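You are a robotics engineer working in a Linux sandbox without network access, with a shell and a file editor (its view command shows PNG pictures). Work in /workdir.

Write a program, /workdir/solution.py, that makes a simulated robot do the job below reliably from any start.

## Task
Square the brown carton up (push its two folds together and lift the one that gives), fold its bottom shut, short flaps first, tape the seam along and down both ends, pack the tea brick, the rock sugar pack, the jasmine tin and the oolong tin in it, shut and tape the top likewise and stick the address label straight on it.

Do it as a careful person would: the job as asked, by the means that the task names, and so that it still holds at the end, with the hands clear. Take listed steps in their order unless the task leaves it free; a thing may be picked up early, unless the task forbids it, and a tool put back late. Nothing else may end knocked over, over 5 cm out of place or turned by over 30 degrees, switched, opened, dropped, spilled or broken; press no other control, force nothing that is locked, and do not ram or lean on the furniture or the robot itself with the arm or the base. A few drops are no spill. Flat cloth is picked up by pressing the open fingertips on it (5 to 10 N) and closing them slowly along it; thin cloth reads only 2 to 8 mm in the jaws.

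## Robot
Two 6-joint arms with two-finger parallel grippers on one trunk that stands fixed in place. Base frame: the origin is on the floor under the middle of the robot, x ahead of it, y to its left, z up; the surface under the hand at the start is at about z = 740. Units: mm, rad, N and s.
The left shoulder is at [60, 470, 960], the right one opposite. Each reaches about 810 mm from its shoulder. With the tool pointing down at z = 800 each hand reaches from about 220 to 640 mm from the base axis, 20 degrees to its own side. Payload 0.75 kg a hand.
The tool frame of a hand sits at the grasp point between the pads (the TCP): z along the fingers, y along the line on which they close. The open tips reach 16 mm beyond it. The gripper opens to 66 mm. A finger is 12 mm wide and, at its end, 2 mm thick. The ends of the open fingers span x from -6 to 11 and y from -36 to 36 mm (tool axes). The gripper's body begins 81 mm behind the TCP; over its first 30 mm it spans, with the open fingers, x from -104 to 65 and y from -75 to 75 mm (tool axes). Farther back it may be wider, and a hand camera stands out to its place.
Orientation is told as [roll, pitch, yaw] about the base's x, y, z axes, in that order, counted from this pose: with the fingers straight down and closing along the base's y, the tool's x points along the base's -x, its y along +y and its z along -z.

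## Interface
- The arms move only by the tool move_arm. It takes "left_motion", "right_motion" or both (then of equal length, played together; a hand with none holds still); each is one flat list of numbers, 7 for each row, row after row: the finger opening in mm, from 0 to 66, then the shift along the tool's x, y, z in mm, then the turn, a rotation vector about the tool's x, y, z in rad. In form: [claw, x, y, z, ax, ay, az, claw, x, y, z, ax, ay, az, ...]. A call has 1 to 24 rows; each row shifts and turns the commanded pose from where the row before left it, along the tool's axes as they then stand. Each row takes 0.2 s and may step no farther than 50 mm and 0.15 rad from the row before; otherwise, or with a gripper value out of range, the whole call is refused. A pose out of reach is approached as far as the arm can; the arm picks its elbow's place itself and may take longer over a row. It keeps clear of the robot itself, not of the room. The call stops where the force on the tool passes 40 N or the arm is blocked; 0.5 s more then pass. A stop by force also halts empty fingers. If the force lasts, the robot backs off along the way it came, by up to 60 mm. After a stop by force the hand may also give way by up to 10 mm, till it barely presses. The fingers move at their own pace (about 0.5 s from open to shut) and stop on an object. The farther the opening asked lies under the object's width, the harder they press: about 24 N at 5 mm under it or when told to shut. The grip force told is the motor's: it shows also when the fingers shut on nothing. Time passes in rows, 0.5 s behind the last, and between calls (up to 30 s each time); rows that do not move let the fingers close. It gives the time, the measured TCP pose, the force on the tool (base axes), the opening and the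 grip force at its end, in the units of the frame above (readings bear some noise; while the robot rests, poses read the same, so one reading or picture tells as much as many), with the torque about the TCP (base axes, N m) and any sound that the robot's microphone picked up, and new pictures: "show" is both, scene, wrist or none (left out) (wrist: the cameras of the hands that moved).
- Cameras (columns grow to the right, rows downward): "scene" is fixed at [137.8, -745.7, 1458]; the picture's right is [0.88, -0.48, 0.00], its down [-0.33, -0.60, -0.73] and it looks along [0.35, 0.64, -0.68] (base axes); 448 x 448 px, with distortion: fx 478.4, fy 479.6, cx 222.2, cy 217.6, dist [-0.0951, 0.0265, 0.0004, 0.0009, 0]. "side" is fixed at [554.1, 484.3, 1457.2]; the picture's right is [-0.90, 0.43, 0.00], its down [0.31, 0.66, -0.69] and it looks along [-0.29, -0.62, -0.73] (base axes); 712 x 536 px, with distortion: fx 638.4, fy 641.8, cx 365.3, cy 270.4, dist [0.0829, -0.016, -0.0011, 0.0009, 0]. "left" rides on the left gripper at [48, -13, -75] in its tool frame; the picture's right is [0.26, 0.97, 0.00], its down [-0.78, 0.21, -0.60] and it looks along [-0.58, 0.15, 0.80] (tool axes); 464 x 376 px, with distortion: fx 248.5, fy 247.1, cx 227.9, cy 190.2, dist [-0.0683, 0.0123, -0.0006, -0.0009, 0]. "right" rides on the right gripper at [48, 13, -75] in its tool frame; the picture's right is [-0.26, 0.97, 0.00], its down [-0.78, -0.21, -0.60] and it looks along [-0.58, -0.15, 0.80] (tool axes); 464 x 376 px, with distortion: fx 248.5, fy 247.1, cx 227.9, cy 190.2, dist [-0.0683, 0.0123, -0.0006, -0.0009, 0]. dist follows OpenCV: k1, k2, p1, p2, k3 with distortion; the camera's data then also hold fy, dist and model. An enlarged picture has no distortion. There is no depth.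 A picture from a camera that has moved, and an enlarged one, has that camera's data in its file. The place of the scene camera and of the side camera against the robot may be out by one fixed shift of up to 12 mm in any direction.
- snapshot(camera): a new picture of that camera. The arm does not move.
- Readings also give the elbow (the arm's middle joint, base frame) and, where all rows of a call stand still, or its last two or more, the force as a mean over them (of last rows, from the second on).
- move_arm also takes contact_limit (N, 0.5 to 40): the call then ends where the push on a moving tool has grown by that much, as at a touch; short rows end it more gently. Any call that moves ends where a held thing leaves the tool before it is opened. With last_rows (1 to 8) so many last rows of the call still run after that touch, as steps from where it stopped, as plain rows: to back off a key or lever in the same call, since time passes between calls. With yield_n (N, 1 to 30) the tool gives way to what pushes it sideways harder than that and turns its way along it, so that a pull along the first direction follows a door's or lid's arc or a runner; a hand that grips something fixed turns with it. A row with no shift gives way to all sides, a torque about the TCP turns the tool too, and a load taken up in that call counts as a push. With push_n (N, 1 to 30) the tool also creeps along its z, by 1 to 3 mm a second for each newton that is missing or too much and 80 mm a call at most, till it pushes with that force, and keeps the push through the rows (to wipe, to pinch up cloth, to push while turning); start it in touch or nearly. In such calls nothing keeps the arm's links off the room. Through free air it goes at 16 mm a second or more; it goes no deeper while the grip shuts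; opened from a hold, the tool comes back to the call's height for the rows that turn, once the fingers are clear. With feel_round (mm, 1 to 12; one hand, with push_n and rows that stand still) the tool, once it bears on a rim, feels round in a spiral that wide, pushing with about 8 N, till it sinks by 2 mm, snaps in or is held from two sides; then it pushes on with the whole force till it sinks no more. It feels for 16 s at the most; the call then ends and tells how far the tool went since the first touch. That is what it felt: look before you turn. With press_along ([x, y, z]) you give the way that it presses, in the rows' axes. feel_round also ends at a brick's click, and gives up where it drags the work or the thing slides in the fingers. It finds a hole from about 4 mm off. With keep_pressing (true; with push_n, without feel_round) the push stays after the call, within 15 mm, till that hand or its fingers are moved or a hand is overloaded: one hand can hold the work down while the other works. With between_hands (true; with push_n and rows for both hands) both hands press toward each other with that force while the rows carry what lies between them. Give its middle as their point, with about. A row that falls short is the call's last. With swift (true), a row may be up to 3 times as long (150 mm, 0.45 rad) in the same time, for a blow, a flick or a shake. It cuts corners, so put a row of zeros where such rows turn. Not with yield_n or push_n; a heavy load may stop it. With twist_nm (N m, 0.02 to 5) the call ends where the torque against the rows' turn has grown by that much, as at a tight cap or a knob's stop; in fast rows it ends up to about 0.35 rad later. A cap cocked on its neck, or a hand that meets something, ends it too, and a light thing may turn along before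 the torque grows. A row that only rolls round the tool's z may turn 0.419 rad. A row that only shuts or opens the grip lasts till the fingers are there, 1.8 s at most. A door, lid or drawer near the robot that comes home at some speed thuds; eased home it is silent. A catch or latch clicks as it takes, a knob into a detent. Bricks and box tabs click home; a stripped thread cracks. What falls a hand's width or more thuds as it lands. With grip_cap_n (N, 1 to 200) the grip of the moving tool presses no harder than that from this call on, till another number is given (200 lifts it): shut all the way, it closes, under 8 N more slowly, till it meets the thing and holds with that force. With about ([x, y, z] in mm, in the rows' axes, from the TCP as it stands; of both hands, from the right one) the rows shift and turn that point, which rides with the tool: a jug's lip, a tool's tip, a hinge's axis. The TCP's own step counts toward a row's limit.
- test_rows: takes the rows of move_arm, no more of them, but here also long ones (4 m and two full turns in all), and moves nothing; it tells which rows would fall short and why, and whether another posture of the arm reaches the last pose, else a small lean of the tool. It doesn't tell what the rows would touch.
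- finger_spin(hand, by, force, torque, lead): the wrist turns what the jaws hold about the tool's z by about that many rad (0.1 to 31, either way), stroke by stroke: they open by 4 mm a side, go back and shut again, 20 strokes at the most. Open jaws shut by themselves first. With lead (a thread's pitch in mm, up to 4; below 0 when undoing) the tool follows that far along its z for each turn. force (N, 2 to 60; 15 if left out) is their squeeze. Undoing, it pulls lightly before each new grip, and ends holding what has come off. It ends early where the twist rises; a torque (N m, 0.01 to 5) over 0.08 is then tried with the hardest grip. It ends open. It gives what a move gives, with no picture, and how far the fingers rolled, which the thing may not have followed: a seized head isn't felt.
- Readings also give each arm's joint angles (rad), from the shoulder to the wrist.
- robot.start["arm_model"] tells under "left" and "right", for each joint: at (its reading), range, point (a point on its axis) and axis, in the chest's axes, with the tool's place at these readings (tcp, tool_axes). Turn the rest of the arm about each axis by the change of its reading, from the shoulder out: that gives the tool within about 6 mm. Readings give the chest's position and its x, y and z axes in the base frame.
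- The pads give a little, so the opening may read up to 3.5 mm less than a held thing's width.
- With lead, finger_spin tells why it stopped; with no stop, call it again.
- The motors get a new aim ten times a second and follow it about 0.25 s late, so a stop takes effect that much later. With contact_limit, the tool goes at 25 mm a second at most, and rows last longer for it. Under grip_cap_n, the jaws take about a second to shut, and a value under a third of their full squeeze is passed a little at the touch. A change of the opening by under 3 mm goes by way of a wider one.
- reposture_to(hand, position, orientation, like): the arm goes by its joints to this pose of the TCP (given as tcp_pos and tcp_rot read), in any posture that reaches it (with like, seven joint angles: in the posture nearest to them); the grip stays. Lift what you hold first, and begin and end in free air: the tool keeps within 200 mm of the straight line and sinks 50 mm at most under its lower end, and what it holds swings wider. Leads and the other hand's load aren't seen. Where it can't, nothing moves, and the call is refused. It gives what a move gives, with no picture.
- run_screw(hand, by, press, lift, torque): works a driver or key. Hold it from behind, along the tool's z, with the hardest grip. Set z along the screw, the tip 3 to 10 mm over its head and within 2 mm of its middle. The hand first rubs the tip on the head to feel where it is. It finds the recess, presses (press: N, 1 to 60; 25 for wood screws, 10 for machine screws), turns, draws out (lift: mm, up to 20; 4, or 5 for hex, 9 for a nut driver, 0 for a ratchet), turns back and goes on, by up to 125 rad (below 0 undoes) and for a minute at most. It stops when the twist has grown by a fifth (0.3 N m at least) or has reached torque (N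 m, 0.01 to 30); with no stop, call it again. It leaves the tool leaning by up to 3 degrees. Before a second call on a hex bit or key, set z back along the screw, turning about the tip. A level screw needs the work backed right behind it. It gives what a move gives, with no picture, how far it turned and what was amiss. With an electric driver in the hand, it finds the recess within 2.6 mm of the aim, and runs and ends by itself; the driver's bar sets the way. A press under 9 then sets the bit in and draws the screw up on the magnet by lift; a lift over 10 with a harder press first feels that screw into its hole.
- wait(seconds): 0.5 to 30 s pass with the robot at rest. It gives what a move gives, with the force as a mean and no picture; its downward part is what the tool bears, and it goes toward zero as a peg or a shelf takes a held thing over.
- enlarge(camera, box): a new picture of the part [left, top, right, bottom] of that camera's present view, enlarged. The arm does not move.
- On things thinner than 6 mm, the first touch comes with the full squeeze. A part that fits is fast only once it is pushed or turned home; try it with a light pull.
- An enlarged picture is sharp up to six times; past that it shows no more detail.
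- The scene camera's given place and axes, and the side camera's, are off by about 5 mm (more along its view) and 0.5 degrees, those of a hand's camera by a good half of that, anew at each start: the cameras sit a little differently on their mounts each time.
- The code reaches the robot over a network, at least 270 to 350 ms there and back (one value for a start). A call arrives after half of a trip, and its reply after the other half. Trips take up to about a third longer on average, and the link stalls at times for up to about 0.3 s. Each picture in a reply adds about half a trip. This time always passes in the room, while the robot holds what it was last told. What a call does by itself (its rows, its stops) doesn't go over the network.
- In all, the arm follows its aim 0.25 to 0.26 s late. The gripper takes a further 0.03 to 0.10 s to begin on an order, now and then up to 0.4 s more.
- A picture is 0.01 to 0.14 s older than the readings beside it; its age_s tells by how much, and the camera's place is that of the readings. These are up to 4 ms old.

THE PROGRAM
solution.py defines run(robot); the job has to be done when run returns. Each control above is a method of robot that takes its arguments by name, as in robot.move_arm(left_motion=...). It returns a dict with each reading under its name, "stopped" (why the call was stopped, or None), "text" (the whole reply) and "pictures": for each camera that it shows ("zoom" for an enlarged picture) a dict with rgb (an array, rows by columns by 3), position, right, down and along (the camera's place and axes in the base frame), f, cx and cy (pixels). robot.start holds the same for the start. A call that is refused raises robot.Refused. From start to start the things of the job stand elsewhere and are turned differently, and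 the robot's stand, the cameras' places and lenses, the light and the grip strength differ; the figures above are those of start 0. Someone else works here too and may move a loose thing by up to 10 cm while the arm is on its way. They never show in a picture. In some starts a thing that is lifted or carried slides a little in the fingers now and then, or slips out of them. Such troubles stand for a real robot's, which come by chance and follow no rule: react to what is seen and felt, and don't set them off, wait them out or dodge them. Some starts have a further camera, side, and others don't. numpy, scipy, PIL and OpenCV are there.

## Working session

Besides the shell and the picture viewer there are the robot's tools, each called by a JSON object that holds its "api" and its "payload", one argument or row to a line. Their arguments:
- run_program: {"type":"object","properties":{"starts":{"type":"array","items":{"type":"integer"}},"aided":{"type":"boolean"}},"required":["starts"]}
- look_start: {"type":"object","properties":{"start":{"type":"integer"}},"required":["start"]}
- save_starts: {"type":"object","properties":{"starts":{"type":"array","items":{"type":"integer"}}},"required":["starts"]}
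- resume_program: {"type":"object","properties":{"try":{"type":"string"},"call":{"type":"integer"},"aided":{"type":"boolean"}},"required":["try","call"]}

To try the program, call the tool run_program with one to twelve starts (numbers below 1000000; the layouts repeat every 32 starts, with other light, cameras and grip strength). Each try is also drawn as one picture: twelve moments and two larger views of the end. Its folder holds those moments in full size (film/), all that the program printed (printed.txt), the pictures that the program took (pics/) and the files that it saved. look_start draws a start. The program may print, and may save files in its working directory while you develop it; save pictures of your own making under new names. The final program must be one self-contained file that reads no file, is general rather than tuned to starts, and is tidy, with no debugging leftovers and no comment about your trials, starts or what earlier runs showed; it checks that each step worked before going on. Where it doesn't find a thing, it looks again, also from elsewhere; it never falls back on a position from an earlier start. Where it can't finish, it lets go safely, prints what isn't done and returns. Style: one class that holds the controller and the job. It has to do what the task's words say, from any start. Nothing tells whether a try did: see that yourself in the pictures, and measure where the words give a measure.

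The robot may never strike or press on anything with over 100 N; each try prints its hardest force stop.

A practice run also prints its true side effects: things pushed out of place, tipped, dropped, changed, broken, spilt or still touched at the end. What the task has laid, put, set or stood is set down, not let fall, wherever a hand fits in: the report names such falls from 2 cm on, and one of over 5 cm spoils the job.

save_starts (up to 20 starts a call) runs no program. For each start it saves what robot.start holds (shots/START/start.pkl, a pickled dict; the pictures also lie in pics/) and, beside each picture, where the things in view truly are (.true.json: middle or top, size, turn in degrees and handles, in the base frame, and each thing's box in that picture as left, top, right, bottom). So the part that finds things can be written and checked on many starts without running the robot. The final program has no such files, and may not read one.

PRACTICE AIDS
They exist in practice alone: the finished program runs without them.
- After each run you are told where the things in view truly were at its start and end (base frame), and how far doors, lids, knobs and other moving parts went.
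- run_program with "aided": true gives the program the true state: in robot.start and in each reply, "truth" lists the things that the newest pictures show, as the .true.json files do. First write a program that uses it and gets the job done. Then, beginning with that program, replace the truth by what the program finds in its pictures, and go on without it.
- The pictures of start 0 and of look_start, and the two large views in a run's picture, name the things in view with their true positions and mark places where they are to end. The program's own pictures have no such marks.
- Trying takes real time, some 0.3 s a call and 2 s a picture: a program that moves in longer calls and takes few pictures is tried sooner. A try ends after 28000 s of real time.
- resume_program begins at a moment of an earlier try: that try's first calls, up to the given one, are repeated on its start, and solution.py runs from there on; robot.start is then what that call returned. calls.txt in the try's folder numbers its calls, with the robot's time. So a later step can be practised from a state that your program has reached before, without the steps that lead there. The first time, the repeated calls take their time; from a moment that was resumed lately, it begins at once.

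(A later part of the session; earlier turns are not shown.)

```bash
cd /workdir; cat src/a_base.py src/b_vision.py
```

```text
"""Makes up a carton, packs it, tapes it and labels it with two arms.

The cameras and the arms are first calibrated against each other on the flat carton. Every later step fits a model of
the thing that it handles to new pictures, acts, and checks the outcome. Lengths are in mm, joint angles in rad and
all other angles in degrees.
"""
from itertools import product
from types import SimpleNamespace

import cv2
import numpy as np
from scipy.optimize import least_squares
from scipy.sparse.csgraph import dijkstra
from scipy.spatial.distance import cdist
from scipy.spatial.transform import Rotation

X, Y, Z = np.eye(3)
TABLE = 740.0
HANDS = ('left', 'right')
OTHER = {'left': 'right', 'right': 'left'}


class Trouble(Exception):
    """A step did not go as it should."""


# ---------------------------------------------------------------------------------------------------------- geometry

def unit(v):
    return np.asarray(v, float) / np.linalg.norm(v)


def sin(degrees):
    return np.sin(np.radians(degrees))


def cos(degrees):
    return np.cos(np.radians(degrees))


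def heading(degrees):
    return np.array([cos(degrees), sin(degrees), 0.0])


def bearing(v):
    return np.degrees(np.arctan2(v[1], v[0]))


def wrap(angle, period=360.0):
    return (angle + period / 2) % period - period / 2


def rotation(vector):
    return Rotation.from_rotvec(vector).as_matrix()


def rotation_vector(matrix):
    return Rotation.from_matrix(matrix).as_rotvec()


def turn(axis, degrees):
    return rotation(unit(axis) * np.radians(degrees))


def spin(axis, radians):
    """Rotation matrices about the coordinate axis with that index, for an array of angles."""
    i, j = (axis + 1) % 3, (axis + 2) % 3
    m = np.zeros(np.shape(radians) + (3, 3))
    m[..., axis, axis] = 1
    m[..., i, i] = m[..., j, j] = np.cos(radians)
    m[..., j, i] = np.sin(radians)
    m[..., i, j] = -m[..., j, i]
    return m


def frame(z, x):
    """Axes with that z, and an x as near to the given one as can be."""
    z = unit(z)
    x = unit(x - z * np.dot(x, z))
    return np.column_stack([x, np.cross(z, x), z])


def lean(azimuth, tilt, roll=0.0):
    """Tool axes: the fingers point down, tilted toward the azimuth; without a roll they close level."""
    ahead = heading(azimuth)
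    return frame(ahead * sin(tilt) - Z * cos(tilt), -ahead * cos(tilt) - Z * sin(tilt)) @ turn(Z, roll)


def by_tip(point, axes, tip=None):
    """The tool pose that puts a point of the hand (the shut fingertips if none is named) at that place."""
    return point - axes @ (TIP if tip is None else tip), axes


def shifted(pose, by):
    return pose[0] + by, pose[1]


def backed(pose, distance):
    return shifted(pose, -pose[1][:, 2] * distance)


def grid(low, high, counts=(2, 2, 2)):
    lines = [np.linspace(a, b, n) for a, b, n in zip(low, high, counts)]
    return np.stack(np.meshgrid(*lines, indexing='ij'), -1).reshape(-1, len(lines))


def drum(x, y, radius, low, high):
    return np.array([heading(a) * radius + [x, y, z] for a in range(0, 360, 18) for z in (low, high)])


def placed(points, place):
    """Points of a thing that stands on the table at (x, y, yaw)."""
    return points @ spin(2, np.radians(place[2])).T + [place[0], place[1], TABLE]


def swept(points, places):
    """Those points for each of many places."""
    axes = np.swapaxes(spin(2, np.radians(places[:, 2])), 1, 2)
    return points @ axes + np.c_[places[:, :2], np.full(len(places), TABLE)][:, None]


def block(place, low, high):
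    """An obstacle: the box between two corners, given in the axes of a thing at that place."""
    low, high = np.array(low, float), np.array(high, float)
    return placed((low + high) / 2, place), turn(Z, place[2]), (high - low) / 2


def distance_to(box, points):
    centre, axes, half = box
    out = np.abs((points - centre) @ axes) - half
    return np.linalg.norm(np.maximum(out, 0), axis=-1) + np.minimum(out.max(-1), 0)


# ---------------------------------------------------------------------------------------------------------- the arms

SHOULDER = {'left': np.array([60.0, 470.0, 960.0]), 'right': np.array([60.0, -470.0, 960.0])}
MIRROR = {'left': np.array([-1.0, 1, 1, -1, 1, -1]), 'right': np.ones(6)}
UPPER_ARM, FOREARM, HAND_LENGTH, ELBOW_OFFSET = 305.85, 300.0, 199.74, 0.196
JOINT_LOW = np.array([-3.054, -1.815, 0.035, -3.054, -1.833, -3.054])
JOINT_HIGH = np.array([3.054, 1.222, 3.107, 3.054, 2.199, 3.054])
ROBOT_BODY = [block((0, 0, 0), (-200, -650, -300), (168, 650, 93))] + [
    block((60, y, 0), (-75, -75, 90), (75, 75, 240)) for y in (-470, 470)]
JOINT_LEVER = np.array([480.0, 450, 380, 170, 220, 110])        # about how far a joint swings the hand, in mm per rad
STIFFNESS = np.array([78.0, 240, 170, 80, 150, 14])             # of the joints, in N m per rad
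FRICTION = np.radians([[0.28, 0.07, 0.33, 0.19, 0.18, 0.4], [0, 1.1, 0.66, 3.2, 0.3, 0]])   # as lag: plain, and by load
SAG = np.radians([0, 2.03, 1.36, 5.8, 2.2, 0])                  # by load
WIDE, START_SAG = 66.0, 9.5
TIP_EDGE = np.array([8.0, 0, 16])                               # of the fingertips, on the camera's side
FLAT_PLACE, WORK_PLACE = np.array([390.0, -250, -84]), np.array([400.0, -170, 110])
DOWN, TIP = np.diag([-1.0, 1, -1]), np.array([2.5, 0, 16])
EMPTY = SimpleNamespace(name=None, points=np.zeros((0, 3)), tip=TIP, middle=TIP, weight=0.0)    # a hand's load
PARKED = {'left': np.array([0.72, -0.11, 1.63, 0.33, 1.12, -1.22]),
          'right': np.array([-0.17, -0.59, 2.1, 0.54, 1.53, -1.25])}
HAND_CAMERA = {hand: (np.array([48.0, 13 * side, -75]), np.array([-0.29, -0.08 * side, 0.95]))
               for hand, side in (('left', -1), ('right', 1))}  # its place, and a ray that passes ahead of the fingers
ARM_SPREAD = np.r_[np.radians([1, 0.6, 0.5, 3, 3, 3]), [10] * 3, [3] * 3, np.radians([0.4] * 3)]
FIXED_SPREAD = np.r_[np.zeros(9), [9] * 3, np.radians([0.6] * 3)]


def forward(hand, joints):
    """TCP, tool axes, elbow and wrist, for one set of joint angles or an array of them."""
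    q = np.moveaxis(joints * MIRROR[hand], -1, 0)
    waist = spin(2, q[0])
    elbow = SHOULDER[hand] + (waist @ spin(1, q[1] + ELBOW_OFFSET))[..., 2] * UPPER_ARM
    forearm = waist @ spin(1, q[1] + q[2])
    wrist = elbow + forearm[..., 2] * FOREARM
    axes = forearm @ spin(2, q[3]) @ spin(1, q[4]) @ spin(2, q[5])
    return wrist + axes[..., 2] * HAND_LENGTH, axes, elbow, wrist


def inverse(hand, position, axes, flipped=False):
    """Joint angles for tool poses, with the elbow up, and how much reach is left."""
    to_wrist = position - axes[..., 2] * HAND_LENGTH - SHOULDER[hand]
    span = np.linalg.norm(to_wrist, axis=-1)
    d = np.minimum(span, UPPER_ARM + FOREARM - 0.05)
    slope = np.arccos(to_wrist[..., 2] / span)
    waist = np.arctan2(to_wrist[..., 1], to_wrist[..., 0])
    shoulder = slope - np.arccos((UPPER_ARM ** 2 + d * d - FOREARM ** 2) / (2 * UPPER_ARM * d)) - ELBOW_OFFSET
    pitch = slope + np.arccos((FOREARM ** 2 + d * d - UPPER_ARM ** 2) / (2 * FOREARM * d))
    m = np.swapaxes(spin(2, waist) @ spin(1, pitch), -1, -2) @ axes
    s = -1 if flipped else 1
    wrist = (np.arctan2(s * m[..., 1, 2], s * m[..., 0, 2]), s * np.arccos(np.clip(m[..., 2, 2], -1, 1)),
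             np.arctan2(s * m[..., 2, 1], -s * m[..., 2, 0]))
    return np.stack([waist, shoulder, pitch - shoulder, *wrist], -1) * MIRROR[hand], UPPER_ARM + FOREARM - span


def hand_points(gap):
    """Points on the fingers, the slide, the two cameras and the motor, in tool axes."""
    fingers = [grid((-3 - 24 * t, gap / 2, 16 - 62 * t), (8 + 11 * t, gap / 2 + 2 + 24 * t, 16 - 62 * t), (2, 2, 1))
               * [1, side, 1] for t in (0, 0.3, 0.65, 1) for side in (-1, 1)]
    return np.vstack(fingers + [grid((-20, -75, -98), (20, 75, -72), (2, 5, 2)),
                                grid((-108, -21, -133), (-65, 21, -93)),
                                grid((62, -24, -92), (62, 24, -72), (1, 2, 2)),
                                grid((-40, -25, -165), (20, 25, -125))])


def arm_spheres(hand, joints, points):
    """Centres and radii that stand for an arm with those points on its tool."""
    tcp, axes, elbow, wrist = forward(hand, joints)
    links = [wrist + axes[..., 2] * 35] + [wrist + (elbow - wrist) * t for t in (0, 0.2, 0.4, 0.6, 0.8, 1)]
    centres = np.concatenate([tcp[..., None, :] + points @ np.swapaxes(axes, -1, -2), np.stack(links, -2)], -2)
    return centres, np.r_[np.zeros(len(points)), np.full(len(links), 36.0)]


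def to_limits(joints):
    return np.minimum(joints - JOINT_LOW, JOINT_HIGH - joints).min(-1)


def joint_room(joints):
    """How far the joints are from their limits and the wrist from standing straight."""
    return np.minimum(to_limits(joints) - 0.04, np.abs(joints[..., 4]) - 0.22)


def gravity_load(hand, joints):
    """A measure of the torque that each joint bears from the arm's own weight."""
    tcp, _, elbow, wrist = forward(hand, joints + np.vstack([np.zeros(6), np.eye(6) * 1e-4]))
    height = (0.5 * tcp + 0.7 * wrist + 0.3 * elbow)[:, 2]
    return (height[1:] - height[0]) * 10


def rows_needed(hand, begin, end):
    positions, axes = forward(hand, np.linspace(begin, end, 13))[:2]
    shifts = np.linalg.norm(np.diff(positions, axis=0), axis=1)
    turns = np.linalg.norm(rotation_vector(np.swapaxes(axes[:-1], 1, 2) @ axes[1:]), axis=1)
    return int(12 * max(shifts.max() / 46, turns.max() / 0.14)) + 1


def spread_out(candidates, count):
    """That many postures that differ as much as can be, in an order with short ways between them."""
    chosen = [np.median(candidates, 0)]
    for _ in range(count):
        chosen.append(candidates[cdist(candidates * JOINT_LEVER, chosen * JOINT_LEVER).min(1).argmax()])
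    return sorted(chosen[1:], key=lambda joints: joints[5])


# -------------------------------------------------------------------------------------------- shapes of the things
# A shape is a list of convex parts, each given by its corners.

HALF_LONG, HALF_WIDE, FLAP, BOARD = 111.5, 81.5, 80.0, 3.0      # the carton: to the middle of its walls; its card
HINGE_SHORT, HINGE_LONG = 47.0, 50.5                            # from the middle of the walls to the flaps' hinges
GOODS = {'tea brick': (85, 52, 26), 'rock sugar pack': (75, 50, 36),
         'jasmine tin': (54, 54, 40), 'oolong tin': (54, 54, 40)}
LABEL_HEIGHT, BOARD_LEAN = 75.0, 28.0
GUN_GRIP, GUN_NOSE, ON_GUN, ROLLER = np.array([55.0, 0, 25]), np.array([247.0, -33.5, 0]), np.diag([1.0, -1, -1]), 12.0
GUN_STAND = np.array([490.0, -575, TABLE])                      # where the gun's nose is when it is lifted


def flat_shape():
    """The flat carton; x runs from the fold that stays to the one that gives."""
    parts = []
    for x, z, half, hinge, slope in ((-80, 1.5, 110, HINGE_LONG, 0), (110, 4.75, 80, HINGE_SHORT, -2),
                                     (-110, 8, 80, HINGE_SHORT, -2), (80, 11, 110, HINGE_LONG, 0)):
        panels = [grid((-half, -hinge, -1.5), (half, hinge, 1.5))]
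        panels += [grid((3.7 - half, side * hinge, -1.5), (half - 3.7, side * (hinge + FLAP), 1.5)) for side in (-1, 1)]
        parts += [panel @ turn(Y, slope).T + [x, 0, z] for panel in panels]
    return parts


def tube_shape(upper, lower, shear=0.0):
    """The squared carton about the middle of its walls, with x along its length and z up its walls.

    The flaps' angles run from 0 (open) to 90 (shut), in the order +x, -x, +y, -y.
    """
    parts = []
    for k, (out, reach, half, hinge) in enumerate(((X, HALF_LONG, 80, HINGE_SHORT), (-X, HALF_LONG, 80, HINGE_SHORT),
                                                   (Y, HALF_WIDE, 110, HINGE_LONG), (-Y, HALF_WIDE, 110, HINGE_LONG))):
        along = np.cross(Z, out)
        parts.append(grid((-1.5, -half, -hinge), (1.5, half, hinge)) @ [out, along, Z] + out * reach)
        for up, angle in ((Z, upper[k]), (-Z, lower[k])):
            axes = [out * cos(angle) + up * sin(angle), along, up * cos(angle) - out * sin(angle)]
            parts.append(grid((-1.5, 3.7 - half, 0), (1.5, half - 3.7, FLAP)) @ axes + out * reach + up * hinge)
    return [part @ [X, X * sin(shear) + Y * cos(shear), Z] for part in parts]


def ring(half_x, half_y, z):
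    return np.array([p for p in grid((-1, -1, 0), (1, 1, 0), (5, 5, 1)) if abs(p).max() == 1]) * (half_x, half_y, 0) + Z * z


def goods_model(name):
    length, width, height = GOODS[name]
    low, high = (-length / 2, -width / 2, 0), (length / 2, width / 2, height)
    tin = length == width
    points = (drum(0, 0, 19, height * 0.6, height)[::3] if tin else
              grid((9 - length / 2, 9 - width / 2, height), (length / 2 - 9, width / 2 - 9, height), (4, 3, 1)))
    return SimpleNamespace(parts=[drum(0, 0, width / 2, 0, height) if tin else grid(low, high)], boxes=[(low, high)],
                           colour=name, points=points, around=None, yaws=[0] if tin else range(0, 180, 20),
                           inside='coloured', outside=('table', 'dark'))


def gun_axes(angle):
    """The hanging tape gun in the carton's axes; its nose points down at 180 and toward -x at 90."""
    return np.column_stack([Z * cos(angle) - X * sin(angle), Z * sin(angle) + X * cos(angle), Y])


def board_face(up, across):
    return [[u * sin(BOARD_LEAN), a, u * cos(BOARD_LEAN)] for u in up for a in across]


# What the things look like. The gun's x runs from the middle of its handle to its nose, the label's from its free
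# end to the feeder, and the instruction board's from the middle of its foot to its back.
MODELS = {
    'tape gun': SimpleNamespace(
        parts=[drum(130, 26, 54, 5, 53), grid((-60, -10, 15), (70, 10, 43))],
        boxes=[((-60, -11, 0), (76, 11, 44)), ((76, -30, 0), (186, 81, 58)), ((186, -46, 0), (248, 25, 56))],
        colour='red', points=np.vstack([grid((-50, 0, 38), (60, 0, 38), (8, 1, 1)), drum(130, 26, 25, 53, 53)[::5]]),
        around=None, yaws=range(0, 360, 15), inside='coloured', outside=('table',),
        tip=np.array([235.0, -33.5, 29]), middle=np.array([115.0, 10, 26]), weight=4.0),
    'board': SimpleNamespace(
        parts=[np.array(board_face((0, 297), (-210, 210)))],
        boxes=[((k * 35 - 3, -215, 0), (170, 215, k * 66 + 66)) for k in range(4)],
        colour='white', points=np.array(board_face((14, 100, 190), (-195, -100, 0, 100, 195))),
        around=np.array(board_face([12], (-232, 232)) + [[-20, y, 0] for y in (-180, -60, 60, 180)]),
        yaws=range(-45, 50, 9), inside='white', outside=('table',)),
    'label': SimpleNamespace(
        parts=[grid((-50, -35, LABEL_HEIGHT), (50, 35, LABEL_HEIGHT + 0.2))],
        boxes=[((-28, -60, 0), (93, 60, 76)), ((-50, -35, 68), (0, 35, 76))],
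        colour='white', points=ring(43, 28, LABEL_HEIGHT), around=ring(63, 48, LABEL_HEIGHT), yaws=range(-90, 90, 15),
        inside='white', outside=('table', 'dark')),
    **{name: goods_model(name) for name in GOODS}}
REGIONS = {'tape gun': ((200, -760), (600, -300)), 'board': ((520, -600), (840, 100)), 'goods': ((200, -400), (720, 440))}


# ------------------------------------------------------------------------------------------------------------ pictures

PLAIN_TINT = (-0.2, 0.0, 90.0)


def chroma(rgb):
    """Warmth, greenness and brightness of each pixel."""
    r, g, b = np.moveaxis(np.log(cv2.GaussianBlur(rgb, (0, 0), 0.8).astype(np.float32) + 2), -1, 0)
    return r - b, g - (r + b) / 2, np.exp((r + g + b) / 3)


def project(view, points, pose=None):
    position, axes = pose or view.pose
    local = (points - position) @ axes
    depth = np.maximum(local[..., 2], 5)
    x, y = local[..., 0] / depth, local[..., 1] / depth
    k1, k2, p1, p2 = view.distortion[:4]
    r2 = np.minimum(x * x + y * y, 2.5)
    radial = 1 + k1 * r2 + k2 * r2 * r2
    bent = x * radial + 2 * p1 * x * y + p2 * (r2 + 2 * x * x), y * radial + p1 * (r2 + 2 * y * y) + 2 * p2 * x * y
    return np.stack(bent, -1) * view.focal + view.centre


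def sample(image, pixels):
    """The image's values at those pixels; zero outside of it."""
    flat = pixels.reshape(-1, 2).astype(np.float32)
    padded = np.pad(flat, ((0, -len(flat) % 1024), (0, 0))).reshape(-1, 1024, 2)
    values = cv2.remap(image.astype(np.float32, copy=False), padded, None, cv2.INTER_LINEAR)
    return values.reshape(-1, *image.shape[2:])[:len(flat)].reshape(pixels.shape[:-1] + image.shape[2:])


def make_view(picture):
    distortion = picture.get('dist')
    axes = np.column_stack([picture['right'], picture['down'], picture['along']])
    told = np.array(picture['position'], float), Rotation.from_matrix(axes).as_matrix()
    return SimpleNamespace(rgb=picture['rgb'], told=told, pose=told, size=np.array(picture['rgb'].shape[1::-1]),
                           distortion=np.zeros(4) if distortion is None else distortion,
                           focal=np.array([picture['f'], picture.get('fy') or picture['f']]),
                           centre=np.array([picture['cx'], picture['cy']]) - 0.5)


def table_tint(view):
    """The table's chroma in this picture: that of the coolest part of what lies where the table is."""
    pixels = project(view, grid((290, -700, TABLE), (600, 400, TABLE), (40, 90, 1)))
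    values = sample(np.dstack(chroma(view.rgb)), pixels[((pixels > 0) & (pixels < view.size - 1)).all(1)])
    if len(values) < 200:
        return None
    values = values[values[:, 2] >= np.percentile(values[:, 2], 40)]
    return np.median(values[values[:, 0] <= np.percentile(values[:, 0], 35)], 0)


def colour_masks(rgb, tint):
    """Which pixels may belong to what, judged by their colour against the table's."""
    warm, green, light = chroma(rgb)
    warm, green, light = warm - tint[0], green - tint[1], light / tint[2]
    table = (warm < 0.1) & (np.abs(green) < 0.09) & (light > 0.3)
    grey = (np.abs(warm - 0.25) < 0.17) & (np.abs(green) < 0.09)
    pink = (warm > 0.3) & (green < -0.11)
    return {'table': table,
            'coloured': ~table & ~grey & (light > 0.15),
            'dark': grey & (light < 0.8),
            'white': grey & (light > 1.1),
            'card': (warm > 0.62) & (warm < 1.12) & (np.abs(green - 0.06) < 0.09) & (light > 0.25),
            'red': (warm > 0.7) & (green < -0.2),
            'pink': pink,
            'not pink': ~pink,
            'tea brick': (warm > 0.44) & (warm < 0.7) & (np.abs(green - 0.04) < 0.07) & (light > 0.95),
            'rock sugar pack': (warm > 1.15) & (green > -0.12),
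            'jasmine tin': (green > 0.2) & (warm < 0.65),
            'oolong tin': (green < -0.15) & (warm < 0.85)}


def outline(view, parts):
    """Points on a shape's silhouette, as weights of its corners, with their pixels and outward normals."""
    corners = np.vstack(parts)
    local = (corners - view.pose[0]) @ view.pose[1]
    if local[:, 2].min() < 15:
        return np.zeros((0, len(corners))), np.zeros((0, 2)), np.zeros((0, 2))
    plain = (local[:, :2] / local[:, 2:] * view.focal).astype(np.float32)
    covered = np.zeros(view.size[::-1], np.uint8)
    weights, pixels, normals, first = [], [], [], 0
    for part in parts:
        hull = first + cv2.convexHull(plain[first:first + len(part)], returnPoints=False).ravel()
        ahead = np.roll(hull, -1)
        lengths = np.linalg.norm(plain[ahead] - plain[hull], axis=1)
        counts = np.clip(lengths / 5, 1, 40).astype(int)
        side = np.repeat(np.arange(len(hull)), counts)
        t = np.concatenate([(np.arange(n) + 0.5) / n for n in counts])[:, None]
        begin, end = np.eye(len(corners))[hull[side]], np.eye(len(corners))[ahead[side]]
        mix = begin * (1 - t) + end * t
        here = project(view, mix @ corners)
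        tangent = project(view, (mix + 0.01 * (end - begin)) @ corners) - here
        rim = np.clip(np.vstack([here, project(view, part)]), -3000, 3000)
        cv2.fillConvexPoly(covered, cv2.convexHull((rim * 8).astype(np.int32)), 1, shift=3)
        keep = lengths[side] > (3 if len(part) > 8 else 9)
        weights.append(mix[keep])
        pixels.append(here[keep])
        normals.append((tangent[:, ::-1] * [1, -1] / (np.linalg.norm(tangent, axis=1)[:, None] + 1e-9))[keep])
        first += len(part)
    weights, pixels, normals = np.vstack(weights), np.vstack(pixels), np.vstack(normals)
    if not len(pixels):
        return weights, pixels, normals
    free = ((pixels > 3) & (pixels < view.size - 4)).all(1)
    for step in (1.8, 5):
        free &= sample(covered, pixels + normals * step) < 0.3
    return weights[free], pixels[free], normals[free]


def find_edges(view, pixels, normals, reach, inside, outside):
    """Seeks along each normal for a step from the inside colour to an outside one: where found, and at what pixel."""
    if not len(pixels):
        return np.zeros(0, bool), pixels
    steps = np.arange(-2 * int(reach) - 11, 2 * int(reach) + 12) / 2
    line = pixels[:, None] + normals[:, None] * steps[:, None]
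    colour = sample(view.rgb, line)
    within, beyond = sample(view.masks[inside], line), sample(sum(view.masks[name] for name in outside), line)
    middle = np.arange(11, len(steps) - 11)

    def mean(values, low, high):
        return np.mean([values[:, middle + k] for k in range(low, high)], 0)

    contrast = mean(colour, -3, 0) - mean(colour, 1, 4)
    axis = np.array([1, 0, -1]) if inside == 'card' else None
    strength = np.linalg.norm(contrast, axis=2) if axis is None else contrast @ axis
    strength *= (mean(within, -9, -2) > 0.6) & (mean(beyond, 4, 11) > 0.55)
    best = (strength * (1 - 0.3 * (steps[middle] / (reach + 1)) ** 2)).argmax(1)
    rows = np.arange(len(pixels))
    near = middle[best][:, None] + np.arange(-4, 5)
    slope = colour[rows[:, None], near - 1] - colour[rows[:, None], near + 1]
    weight = np.maximum((slope * (contrast[rows, best][:, None] if axis is None else axis)).sum(2), 0) ** 2 + 1e-9
    return strength[rows, best] > 4, pixels + normals * ((weight * steps[near]).sum(1) / weight.sum(1))[:, None]


def match(view, parts, reach, inside='card', outside=('table',)):
    """The edges in a picture that answer a shape's silhouette, sought that many mm to either side."""
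    weights, pixels, normals = outline(view, parts)
    scale = view.focal[0] / np.linalg.norm(np.vstack(parts).mean(0) - view.pose[0])
    found, edges = find_edges(view, pixels, normals, np.clip(reach * scale, 2, 30), inside, outside)
    return SimpleNamespace(view=view, weights=weights[found], edges=edges[found], normals=normals[found], scale=scale,
                           sought=len(pixels))


def misses(edges, corners, pose=None):
    """By how many mm the silhouette misses each edge."""
    return ((project(edges.view, edges.weights @ corners, pose) - edges.edges) * edges.normals).sum(1) / edges.scale


def fit(views, shape, guess, spread, reaches=(14, 7, 3), **colours):
    """Fits the numbers of a shape to its silhouettes: the numbers, and the share of the outline that agrees."""
    guess, spread = np.array(guess, float), np.array(spread, float)
    change = np.zeros(len(guess))
    for reach in reaches:
        parts = shape(guess + change * spread)
        matches = [match(view, parts, reach, **colours) for view in views]

        def errors(c):
            corners = np.vstack(shape(guess + c * spread))
            return np.concatenate([misses(edges, corners) for edges in matches] + [c])

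        result = least_squares(errors, change, loss='cauchy', f_scale=max(1.2, reach / 4), max_nfev=12)
        change = result.x
    agreeing = (np.abs(result.fun[:-len(guess)]) < 2.5).sum()
    return guess + change * spread, agreeing / max(1, sum(edges.sought for edges in matches))


def search(views, colour, points, places, around=None):
    """Of the places (x, y, yaw), the one where a thing's points show its colour best, and how well (up to 1).

    A point that shows the table counts against a place, and so does the colour at the points around the thing.
    """
    points, around = swept(points, places), None if around is None else swept(around, places)
    scores, seen = np.zeros(len(places)), np.full(len(places), 0.5)
    for view in views:
        own = cv2.blur(view.masks[colour].astype(np.float32), (3, 3))
        middles = project(view, points.mean(1))
        here = ((middles > 0) & (middles < view.size)).all(1)
        if here.any():
            seen += here
            scores[here] += sample(own - view.masks['table'], project(view, points[here])).mean(1)
            if around is not None:
                scores[here] -= sample(own, project(view, around[here])).mean(1)
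    best = (scores / np.sqrt(seen)).argmax()
    return places[best], scores[best] / seen[best]


def places_near(place, distance, angle, counts):
    return grid((-distance, -distance, -angle), (distance, distance, angle), counts) + place[:3]


def nudged(pose, change):
    return pose[0] + pose[1] @ change[:3], pose[1] @ rotation(change[3:])


def sight(view, parts):
    """Corrects the pose of a picture's camera, which may be several degrees out, by a carton at a known place."""
    corners, start = np.vstack(parts), view.pose
    weights, pixels, normals = (a[::2] for a in outline(view, parts))
    if len(pixels) < 20:
        return
    contrast = cv2.blur(view.masks['card'].astype(np.float32) - view.masks['table'], (5, 5))
    shifts, middle, best = grid((-60, -60), (60, 60), (31, 31))[:, None], pixels.mean(0), -np.inf
    for angle in np.radians(np.arange(-9, 10, 3)):
        tried = (pixels - middle) @ spin(2, angle)[:2, :2] + middle + shifts
        score = (sample(contrast, tried - normals * 6) - sample(contrast, tried + normals * 6)).mean(1)
        if score.max() > best:
            best, found = score.max(), tried[score.argmax()]
    edges = SimpleNamespace(view=view, weights=weights, edges=found, normals=normals, scale=1.0)
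    change = np.zeros(6)
    for reach, slack in ((18, 1), (9, 10), (5, 15), (3, 15)):
        spread = np.array([slack] * 3 + [0.1] * 3)
        change = spread * least_squares(lambda c: np.r_[misses(edges, corners, nudged(start, c * spread)), c],
                                        change / spread, loss='soft_l1', max_nfev=10).x
        view.pose = nudged(start, change)
        edges = match(view, parts, reach)


def find_flat(views, near=None):
    """The flat carton's place. Its two ends are told apart by the slots between the flaps of its upper layer."""
    points = grid((-175, -115, 8), (175, 115, 8), (9, 7, 1))
    around = np.array([p for p in grid((-212, -152, 0), (212, 152, 0), (11, 9, 1)) if max(abs(p[:2]) - (200, 140)) > 0])
    places = grid((280, -480, -180), (560, -40, -6), (15, 23, 30)) if near is None else places_near(near, 110, 40, [12] * 3)
    place, score = search(views, 'card', points, places, around)
    place, agreeing = fit(views, lambda v: [placed(part, v) for part in flat_shape()], place, (20, 20, 6), (20, 9, 4))
    if score < 0.15 or agreeing < 0.1:
        raise Trouble('the flat carton is not in view')
    if near is not None:
        return place
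    half = grid((-42, 60, 11), (-18, 120, 11), (17, 12, 1)).reshape(17, 12, 3)
    lines, darkness = np.stack([half, half * (1, -1, 1)], 1), []
    for turned in (0, 180):
        light = [sample(view.rgb[..., 0], project(view, placed(lines, place + (0, 0, turned)))) for view in views]
        light = np.median(light, -1) + 5
        darkness.append((1 - light.min(1) / np.median(light, 1)).sum())
    return place + (0, 0, 180 * np.argmax(darkness))


def find(views, name, places):
    """Seeks a thing at those places and fits its outline there: its place, or None if it does not show."""
    model = MODELS[name]
    place = search(views, model.colour, model.points, places, model.around)[0]
    finer = places_near(place, 12, 12, (7, 7, 7 if len(model.yaws) > 1 else 1))
    place, score = search(views, model.colour, model.points, finer, model.around)
    place, agreeing = fit(views, lambda v: [placed(part, v) for part in model.parts], place, (8, 8, 8), (8, 4, 2.5),
                          inside=model.inside, outside=model.outside)
    return place if score > 0.2 and agreeing > 0.1 else None
```

```bash
cd /workdir; cat src/c_control.py
```

```text
# ------------------------------------------------------------------------------------------- the controller and the job

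class Packer:
    """Drives both arms through the job. All poses are in the frame that the calibration sets up."""

    def __init__(self, robot):
        self.robot, self.reading = robot, robot.start
        self.arms = {hand: SimpleNamespace(offset=np.zeros(6), shift=np.zeros(3), gap=WIDE, load=EMPTY)
                     for hand in HANDS}
        for hand, arm in self.arms.items():
            self.take_over(hand)
            arm.command = inverse(hand, self.told_pose(hand)[0] + Z * START_SAG, DOWN)[0]
        self.cameras = {name: SimpleNamespace(mount=np.zeros(6), tints=[], first=make_view(picture))
                        for name, picture in robot.start['pictures'].items()}
        self.fixed = [name for name in self.cameras if name not in HANDS]
        self.places, self.obstacles, self.sounds = {}, {}, []
        self.carton = SimpleNamespace(lying=True, sealed=False, shear=0.0, flaps=[0] * 4)
        self.random = np.random.default_rng(0)

    # ---------------------------------------------------------------------------------------------------- readings

    def told_joints(self, hand):
        return np.delete(self.reading[hand + '_joint angles'], 2)

    def told_pose(self, hand):
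        axes = Rotation.from_euler('xyz', self.reading[hand + '_tcp_rot']).as_matrix() @ DOWN
        return np.array(self.reading[hand + '_tcp_pos'], float), axes

    def joints(self, hand):
        return self.told_joints(hand) + self.arms[hand].offset

    def pose_at(self, hand, joints):
        position, axes = forward(hand, joints)[:2]
        return position + self.arms[hand].shift, axes

    def pose(self, hand):
        """Where the tool is."""
        return self.pose_at(hand, self.joints(hand))

    def aim(self, hand):
        """Where the tool is meant to be."""
        return self.pose_at(hand, self.arms[hand].goal)

    def tip(self, hand):
        position, axes = self.pose(hand)
        return position + axes @ self.arms[hand].load.tip

    def opening(self, hand):
        return self.reading[hand + '_finger_gap']

    def solve(self, hand, position, axes, flipped=None):
        flipped = self.arms[hand].goal[4] < 0 if flipped is None else flipped
        return inverse(hand, position - self.arms[hand].shift, axes, flipped)

    # ------------------------------------------------------------------------------------------------------ moving

    def take_over(self, hand):
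        """Goes on from where the arm stands."""
        arm = self.arms[hand]
        arm.command = arm.ordered = self.told_joints(hand)
        arm.goal, arm.trim, arm.sense, arm.force = self.joints(hand), np.zeros(6), np.zeros(6), np.zeros(3)

    def order(self, hand, joints, force):
        """The joint command under which the soft arm stands at those joints while its tip exerts that force."""
        arm = self.arms[hand]
        position, axes = forward(hand, joints + np.vstack([np.zeros(6), np.eye(6) * 1e-4]))[:2]
        work = (position + axes @ arm.load.tip) @ force + (position + axes @ arm.load.middle)[:, 2] * arm.load.weight
        return joints - arm.offset + arm.trim + (work[1:] - work[0]) * 10 / STIFFNESS

    def allow_for_lag(self, hand, joints):
        """The command that brings the joints to those angles against their friction and the arm's weight."""
        arm, load = self.arms[hand], gravity_load(hand, joints)
        arm.sense, arm.ordered = np.clip(arm.sense + (joints - arm.ordered) / 0.003, -1, 1), joints
        return joints + arm.sense * (FRICTION[0] + FRICTION[1] * np.abs(load)) + SAG * load

    def play(self, tracks, **options):
        """Sends lists of joint commands, one for each hand, split into rows that the robot takes."""
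        rows = {hand: [] for hand in tracks}
        for commands in zip(*tracks.values()):
            lines = {hand: (self.arms[hand].command, self.allow_for_lag(hand, q)) for hand, q in zip(tracks, commands)}
            count = max(rows_needed(hand, *line) for hand, line in lines.items())
            for hand, line in lines.items():
                positions, axes = forward(hand, np.linspace(*line, count + 1))[:2]
                rows[hand] += [[self.arms[hand].gap, *((positions[k + 1] - positions[k]) @ axes[k]),
                                *rotation_vector(axes[k].T @ axes[k + 1])] for k in range(count)]
                self.arms[hand].command = line[1]
        total, show = max(map(len, rows.values())), options.pop('show', 'none')
        for first in range(0, total, 24):
            motions = {hand + '_motion': np.ravel(own[first:first + 24]).tolist() for hand, own in rows.items()}
            self.reading = self.robot.move_arm(**motions, **options, show=show if first + 24 >= total else 'none')
            lines = self.reading['text'].split('\n')
            self.sounds += [line for line in lines if 'heard' in line]
            stop = self.reading['stopped'] or next((line for line in lines if 'short' in line), None)
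            if stop:
                for hand in tracks:
                    self.take_over(hand)
                raise Trouble(f'the arm stopped: {stop}')

    def move(self, ways, step=40, **options):
        """Takes each hand on straight lines through its poses, with rows of that many mm.

        A pose may carry a third item, the force to exert there; without it the force stays as it is.
        """
        state = {hand: (self.arms[hand].goal, self.arms[hand].force) for hand in ways}
        tracks = {hand: [] for hand in ways}
        for targets in zip(*ways.values()):
            legs, count = {}, 1
            for hand, (position, axes, *force) in zip(ways, targets):
                here = self.pose_at(hand, state[hand][0])
                push = force[0] - state[hand][1] if force else np.zeros(3)
                legs[hand] = here, position - here[0], rotation_vector(here[1].T @ axes), push
                length = max(np.linalg.norm(v) * scale for v, scale in zip(legs[hand][1:], (1, 150, 2.5)))
                count = max(count, int(np.ceil(length / step)))
            t = np.arange(1, count + 1)[:, None] / count
            for hand, (here, shift, twist, push) in legs.items():
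                joints, slack = self.solve(hand, here[0] + t * shift, here[1] @ rotation(t * twist))
                if slack.min() < 0 or to_limits(joints - self.arms[hand].offset).min() < 0:
                    raise Trouble(f'a pose is out of the {hand} arm\'s reach')
                forces = state[hand][1] + t * push
                tracks[hand] += [self.order(hand, q, force) for q, force in zip(joints, forces)]
                state[hand] = joints[-1], forces[-1]
        for hand in ways:
            self.arms[hand].goal, self.arms[hand].force = state[hand]
        self.play(tracks, **options)

    def go(self, hand, *poses, **options):
        self.move({hand: poses}, **options)

    def shift(self, hand, by, **options):
        self.go(hand, shifted(self.aim(hand), by), **options)

    def grip(self, hand, gap, **options):
        self.arms[hand].gap = gap
        self.play({hand: [self.arms[hand].ordered]}, **options)
        return self.opening(hand)

    def settle(self, *hands, within=2.0):
        """Trims the commands of hands until they stand where they are meant to."""
        for _ in range(4):
            tracks = {}
            for hand in hands:
                arm, (position, axes), aim = self.arms[hand], self.pose(hand), self.aim(hand)
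                error = np.linalg.norm(position - aim[0] + (axes - aim[1]) @ arm.load.tip)
                if error > 22:
                    raise Trouble(f'the {hand} hand is held up')
                if error > within:
                    arm.trim = np.clip(arm.trim + arm.goal - self.joints(hand), -0.06, 0.06)
                    tracks[hand] = [self.order(hand, arm.goal, arm.force)]
            if not tracks:
                return
            self.play(tracks)

    def hold(self, hand, name, origin, axes):
        """Notes that a hand holds a thing, whose place is given in the tool's axes."""
        model = MODELS[name]
        points = np.vstack([grid(low, high, (3, 3, 2)) for low, high in model.boxes])
        self.obstacles.pop(name, None)
        self.arms[hand].load = SimpleNamespace(name=name, origin=origin, axes=axes, points=origin + points @ axes.T,
                                               tip=origin + axes @ model.tip, middle=origin + axes @ model.middle,
                                               weight=model.weight)

    def carrying(self, hand, origin, axes):
        """The tool pose that puts what a hand holds at that place."""
        load = self.arms[hand].load
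        return by_tip(origin, axes @ load.axes.T, load.origin)

    def carried(self, hand):
        """The place of what a hand holds."""
        load, (position, axes) = self.arms[hand].load, self.pose(hand)
        return position + axes @ load.origin, axes @ load.axes

    # ---------------------------------------------------------------------------------------------------- planning

    def spheres(self, hand, joints, gap=None):
        arm = self.arms[hand]
        points = np.vstack([hand_points(arm.gap if gap is None else gap), arm.load.points])
        centres, radii = arm_spheres(hand, joints, points)
        return centres + arm.shift, radii

    def clearance(self, hand, joints, gap=None, ignore=()):
        """For each set of joint angles, the arm's least distance from the room, the robot and the things."""
        centres, radii = self.spheres(hand, joints, gap)
        boxes = ROBOT_BODY + [box for name, own in self.obstacles.items() if name not in ignore for box in own]
        distances = [distance_to(box, centres) for box in boxes]
        if 'table' not in ignore:
            distances.append(centres[..., 2] - TABLE)
        if OTHER[hand] not in ignore:
            others, sizes = self.spheres(OTHER[hand], self.arms[OTHER[hand]].goal)
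            distances.append((cdist(centres.reshape(-1, 3), others) - sizes - 15).min(1).reshape(centres.shape[:-1]))
        return (np.min(distances, 0) - radii).min(-1)

    def room(self, hand, plans, flipped=None, **options):
        """For each list of poses, the least of its clearance and of what is left of the arm's reach and joint travel."""
        joints, slack = self.solve(hand, *(np.array([[pose[k] for pose in plan] for plan in plans]) for k in (0, 1)),
                                   flipped)
        off_base = np.linalg.norm((forward(hand, joints)[3] - SHOULDER[hand])[..., :2], axis=-1) - 170
        travel = joint_room(joints - self.arms[hand].offset)
        room = np.min([self.clearance(hand, joints, **options), slack * 2 - 10, travel * 200, off_base], 0).min(1)
        return np.where((np.abs(np.diff(joints, axis=1)) > 2.5).any((1, 2)), -100, room)

    def choose(self, hand, make, *choices, enough=20, least=0, **options):
        """The poses that make gives for the choices with enough room, or else the most; earlier choices are preferred."""
        ranks = list(product(*(range(len(values)) for values in choices)))
        plans = [make(*(values[k] for values, k in zip(choices, rank))) for rank in ranks]
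        room = self.room(hand, plans, **options)
        best = (np.minimum(room, enough) - np.sum(ranks, 1) * 0.7).argmax()
        self.left_room = room[best], [values[k] for values, k in zip(choices, ranks[best])], plans[best]  # DEV
        if room[best] < least:
            raise Trouble(f'the {hand} hand has no room')
        return plans[best]

    def route(self, hand, goal, margin):
        """Joint waypoints from the arm's goal to a new one that keep the margin, as far as the two ends allow."""
        ends = np.array([self.arms[hand].goal, goal])
        at_ends = self.clearance(hand, ends)

        def clear(joints):
            away = np.linalg.norm((joints[:, None] - ends) * JOINT_LEVER, axis=2)
            return self.clearance(hand, joints) >= np.minimum((at_ends - 3 + away * 0.12).min(1), margin)

        def passable(a, b):
            return clear(np.linspace(a, b, int(np.linalg.norm((b - a) * JOINT_LEVER) / 18) + 3)).all()

        if passable(*ends):
            return [goal]
        nodes = list(ends)
        for position, axes in (self.pose_at(hand, q) for q in ends):
            home = unit((SHOULDER[hand] - position) * [1, 1, 0])
            steps = grid((0, 0, 0), (180, 140, 200), (4, 3, 3))[1:] @ [Z, -axes[:, 2], home]
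            nodes += list(self.solve(hand, position + steps, axes)[0])
        mixed = ends[0] + self.random.random((400, 6)) * (ends[1] - ends[0])
        nodes = np.vstack([nodes, mixed + self.random.normal((0, -0.3, 0, 0, 0, 0), 0.35, (400, 6))])
        usable = (joint_room(nodes) > 0.05) & (nodes[:, 4] * goal[4] > 0) & clear(nodes)
        nodes = np.vstack([ends, nodes[2:][usable[2:]]])
        costs, checked = cdist(nodes * JOINT_LEVER, nodes * JOINT_LEVER) + 60, set()
        for _ in range(600):
            before = dijkstra(costs ** 1.3, indices=1, return_predecessors=True)[1]
            if before[0] < 0:
                break
            path = [0]
            while path[-1] != 1:
                path.append(before[path[-1]])
            for edge in zip(path, path[1:]):
                if edge not in checked and not passable(*nodes[list(edge)]):
                    costs[edge] = costs[edge[::-1]] = np.inf
                    break
                checked.add(edge)
            else:
                return list(nodes[path[1:]])
        raise Trouble(f'there is no free way for the {hand} arm')

    def travel(self, hand, goal, gap=None, margin=40, **options):
        """Takes a hand through free air to a pose, or to a set of joint angles."""
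        arm = self.arms[hand]
        if isinstance(goal, tuple):
            goal, slack = self.solve(hand, *goal)
            if slack < 0 or joint_room(goal - arm.offset) < -0.03:
                raise Trouble(f'a pose is out of the {hand} arm\'s reach')
        arm.gap = arm.gap if gap is None else gap
        way = self.route(hand, goal, margin)
        arm.goal, arm.trim, arm.force = goal, np.zeros(6), np.zeros(3)
        self.play({hand: [self.order(hand, q, arm.force) for q in way + [goal]]}, **options)

    # ----------------------------------------------------------------------------------------------------- looking

    def camera_pose(self, view, offset, shift, mount):
        """Where a picture was taken from, given the errors of the arm's readings and of the camera's mount."""
        told = true = self.cameras[view.camera].first.told
        if view.camera in HANDS:
            position, axes = forward(view.camera, view.joints + offset)[:2]
            told, true = ((p + a @ HAND_CAMERA[view.camera][0], a) for p, a in (view.tool, (position + shift, axes)))
        position, axes = nudged(true, mount)
        change = axes @ told[1].T
        return position + change @ (view.told[0] - told[0]), change @ view.told[1]

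    def locate(self, view):
        arm = self.arms.get(view.camera, SimpleNamespace(offset=0, shift=0))
        view.pose = self.camera_pose(view, arm.offset, arm.shift, self.cameras[view.camera].mount)

    def view(self, name, picture):
        view, camera = make_view(picture), self.cameras[name]
        view.camera = name
        if name in HANDS:
            view.joints, view.tool = self.told_joints(name), self.told_pose(name)
        self.locate(view)
        tint = table_tint(view) if len(camera.tints) < 9 else None
        camera.tints += [] if tint is None else [tint]
        view.masks = colour_masks(view.rgb, np.median(camera.tints or [PLAIN_TINT], 0))
        return view

    def snap(self, *names):
        return [self.view(name, self.robot.snapshot(camera=name)['pictures'][name]) for name in names]

    def viewpoints(self, hand, target, distances, tilts, margin=50):
        """Joint angles at which a hand's camera has the target in view ahead of the fingers."""
        ray = frame(HAND_CAMERA[hand][1], X)
        poses = []
        for tilt in tilts:
            for azimuth in range(0, 360, 30):
                along = heading(azimuth) * sin(tilt) - Z * cos(tilt)
                for roll in range(0, 360, 30):
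                    axes = frame(along, heading(azimuth + 180)) @ turn(Z, roll) @ ray.T
                    poses += [(target - along * d - axes @ HAND_CAMERA[hand][0], axes) for d in distances]
        joints, slack = self.solve(hand, *map(np.array, zip(*poses)))
        joints = joints[(slack > 35) & (joint_room(joints) > 0.25)]
        return joints[self.clearance(hand, joints) > margin] if len(joints) else joints

    def look_from(self, hand, goal):
        self.travel(hand, goal, WIDE, show='wrist')
        return self.view(hand, self.reading['pictures'][hand])

    def look_at(self, hand, target, distances=(260, 340, 420), tilts=(15, 30, 45)):
        """A picture of the target from the nearest good viewpoint."""
        joints = self.viewpoints(hand, target, distances, tilts)
        if not len(joints):
            raise Trouble(f'the {hand} camera cannot be brought to bear')
        return self.look_from(hand, joints[np.linalg.norm((joints - self.arms[hand].goal) * JOINT_LEVER, axis=1).argmin()])

    def park(self, *hands):
        for hand in hands or HANDS:
            self.travel(hand, PARKED[hand], WIDE)

    # ------------------------------------------------------------------------------------------------- calibration

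    def adjust(self, views, place, reaches):
        """Fits the errors of both arms and of all cameras, and the flat carton's place, to the carton's outline."""
        names = list(self.cameras)
        spread = np.concatenate([(50, 50, 10)] + [ARM_SPREAD if name in HANDS else FIXED_SPREAD for name in names])
        values = np.zeros(len(spread))

        def errors_of(name, scaled):
            first = 3 + 15 * names.index(name)
            return np.split((scaled * spread)[first:first + 15], [6, 9])

        def carton(scaled):
            return [placed(part, place + (scaled * spread)[:3]) for part in flat_shape()]

        def errors(scaled):
            corners = np.vstack(carton(scaled))
            return np.concatenate([misses(edges, corners, self.camera_pose(edges.view, *errors_of(edges.view.camera,
                                   scaled))) * edges.scale * 0.5 for edges in matches] + [scaled])

        for reach in reaches:
            matches = [match(view, carton(values), reach) for view in views]
            result = least_squares(errors, values, loss='soft_l1', max_nfev=12)
            values = result.x
            for name in names:
                offset, shift, self.cameras[name].mount = errors_of(name, values)
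                if name in HANDS:
                    self.arms[name].goal = self.arms[name].goal + offset - self.arms[name].offset
                    self.arms[name].offset, self.arms[name].shift = offset, shift
            for view in views:
                self.locate(view)
        corners = np.vstack(carton(values))
        agreeing = [(np.abs(misses(edges, corners)) < 2.5).sum() / max(1, len(edges.edges)) for edges in matches]
        return place + (values * spread)[:3], np.array(agreeing)

    def calibrate(self):
        """Looks at the flat carton from many postures to learn how far the arms and cameras are from their readings."""
        self.obstacles = {'unseen': [block((0, 0, 0), (150, -900, 0), (900, 900, 110)),
                                     block((0, 0, 0), (540, -900, 0), (900, 900, 450))]}
        self.park()
        views = self.snap(*self.cameras)
        place = find_flat([view for view in views if view.camera in self.fixed])
        for hand in HANDS:
            candidates = self.viewpoints(hand, placed(np.zeros(3), place), (300, 380, 460), (10, 25, 40, 52), 40)
            for joints in spread_out(candidates, 9):
                views.append(self.look_from(hand, joints))
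            self.park(hand)
        for view in views:
            if view.camera in HANDS:
                sight(view, [placed(part, place) for part in flat_shape()])
        place, agreeing = self.adjust(views, place, (8, 4, 2.5))
        if np.sort(agreeing)[2] < 0.7:
            raise Trouble('the pictures of the carton do not agree')
        self.note_flat(place)
        return views

    # ------------------------------------------------------------------------------------------------- the things

    def note(self, name, place):
        self.places[name] = np.array(place, float)
        self.obstacles[name] = [block(place, *corners) for corners in MODELS[name].boxes]

    def spots(self, name, low, high, pitch=16):
        """Places between two corners of the table where a thing may stand, clear of the other things."""
        points = grid((*low, TABLE + 10), (*high, TABLE + 10), (*((np.array(high) - low) // pitch + 1).astype(int), 1))
        for box in (box for other, own in self.obstacles.items() if other not in (name, 'unseen') for box in own):
            points = points[distance_to(box, points) > 8]
        return np.vstack([np.c_[points[:, :2], np.full(len(points), yaw)] for yaw in MODELS[name].yaws])

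    def note_flat(self, place):
        self.places['carton'] = place
        self.obstacles['carton'] = [block(place, (-190, -131, 0), (190, 131, 14))]

    def carton_parts(self, shear, flaps):
        """The squared carton's panels about its place. Its x points left, its y toward the robot."""
        parts = tube_shape(flaps, [90 * self.carton.sealed] * 4, shear)
        parts = [part @ turn(X, -90 * self.carton.lying).T for part in parts]
        return [part - Z * np.vstack(parts)[:, 2].min() for part in parts]

    def note_carton(self, place, **state):
        vars(self.carton).update(state)
        corners = np.vstack(self.carton_parts(self.carton.shear, self.carton.flaps))
        self.places['carton'] = np.array([*place[:2], wrap(place[2])])
        self.obstacles['carton'] = [block(place, corners.min(0), corners.max(0))]

    def fit_carton(self, views, loose=6):
        """Fits the carton, with flaps that many degrees uncertain: place, shear and flap angles, and the agreement."""
        def shape(values):
            return [placed(part, values) for part in self.carton_parts(values[3], values[4:])]

        known = self.places['carton']
        points = np.vstack([part[::2] * 0.8 + part.mean(0) * 0.2 for part in self.carton_parts(self.carton.shear, self.carton.flaps)])
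        sought = search(views, 'card', points, places_near(known, 120, 30, (17, 17, 7)))[0]
        fits = [fit(views, shape, np.r_[place, self.carton.shear, self.carton.flaps], (20, 20, 8, 5) + (loose,) * 4,
                    outside=('table', 'white', 'dark')) for place in (known, sought)]
        return max(fits, key=lambda result: result[1])

    def see_carton(self, hands=HANDS, loose=6):
        """Finds the squared carton anew with the fixed cameras and those hands' cameras."""
        if hands:
            self.park(*hands)
        views = self.snap(*hands, *self.fixed)
        values, agreeing = self.fit_carton(views, loose)
        self.seen = views, values, agreeing
        if agreeing < 0.3:
            raise Trouble('the carton does not look as it should')
        self.note_carton(values[:3], shear=values[3], flaps=values[4:])

    def on_carton(self, point, axes, force=(0, 0, 0), tip=None):
        """A pose with its force, all given in the carton's axes."""
        place, shear = self.places['carton'], self.carton.shear
        point = np.array([point[0] + point[1] * sin(shear), point[1] * cos(shear), point[2]])
        return *by_tip(placed(point, place), turn(Z, place[2]) @ axes, tip), turn(Z, place[2]) @ force

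    def seek(self, name, views=()):
        """Finds a thing on the table, in the pictures at hand or else in new ones from one place after another."""
        low, high = REGIONS.get(name, REGIONS['goods'])
        views, stands = list(views), grid((*low, TABLE), (*high, TABLE), (5, 7, 1))[[17, 12, 22, 15, 19, 8, 26]]
        for stand in stands:
            place = find(views, name, self.spots(name, low, high)) if views else None
            if place is not None:
                return self.note(name, place)
            hand = 'left' if stand[1] > -100 else 'right'
            self.park(OTHER[hand])
            views = views[-4:] + [self.look_at(hand, stand, (340, 420, 500))]
        raise Trouble(f'the {name} is not to be seen')

    def see(self, name, hand):
        """Looks at a thing from close by, and finds it again if it has been moved."""
        middle = placed(MODELS[name].points.mean(0), self.places[name])
        self.seek(name, [self.look_at(hand, middle), *self.snap(*self.fixed)])
        return self.places[name]

    def survey(self):
        """Calibrates, and finds the things on the table and the table's front edge."""
        views = self.calibrate()
        views.append(self.look_at('left', np.array([420, 130, TABLE]), (380, 440), (0, 15)))
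        views.append(self.look_at('right', np.array([420, -540, TABLE]), (380, 440), (0, 15)))
        for name in MODELS:
            self.seek(name, views)
        del self.obstacles['unseen']
        points = grid((150, -650, TABLE), (330, 350, TABLE), (37, 40, 1)).reshape(37, 40, 3)
        shown = sum(sample(view.masks['table'], project(view, points)) for view in views).sum(1)
        self.edge = points[np.argmax(shown > shown.max() / 2), 0, 0]

    def free_around(self, points, ignore=('carton',)):
        """For each set of points, its least distance from the things on the table."""
        boxes = [box for name, own in self.obstacles.items() if name not in ignore for box in own]
        return np.min([distance_to(box, points).min(-1) for box in boxes], 0)
```

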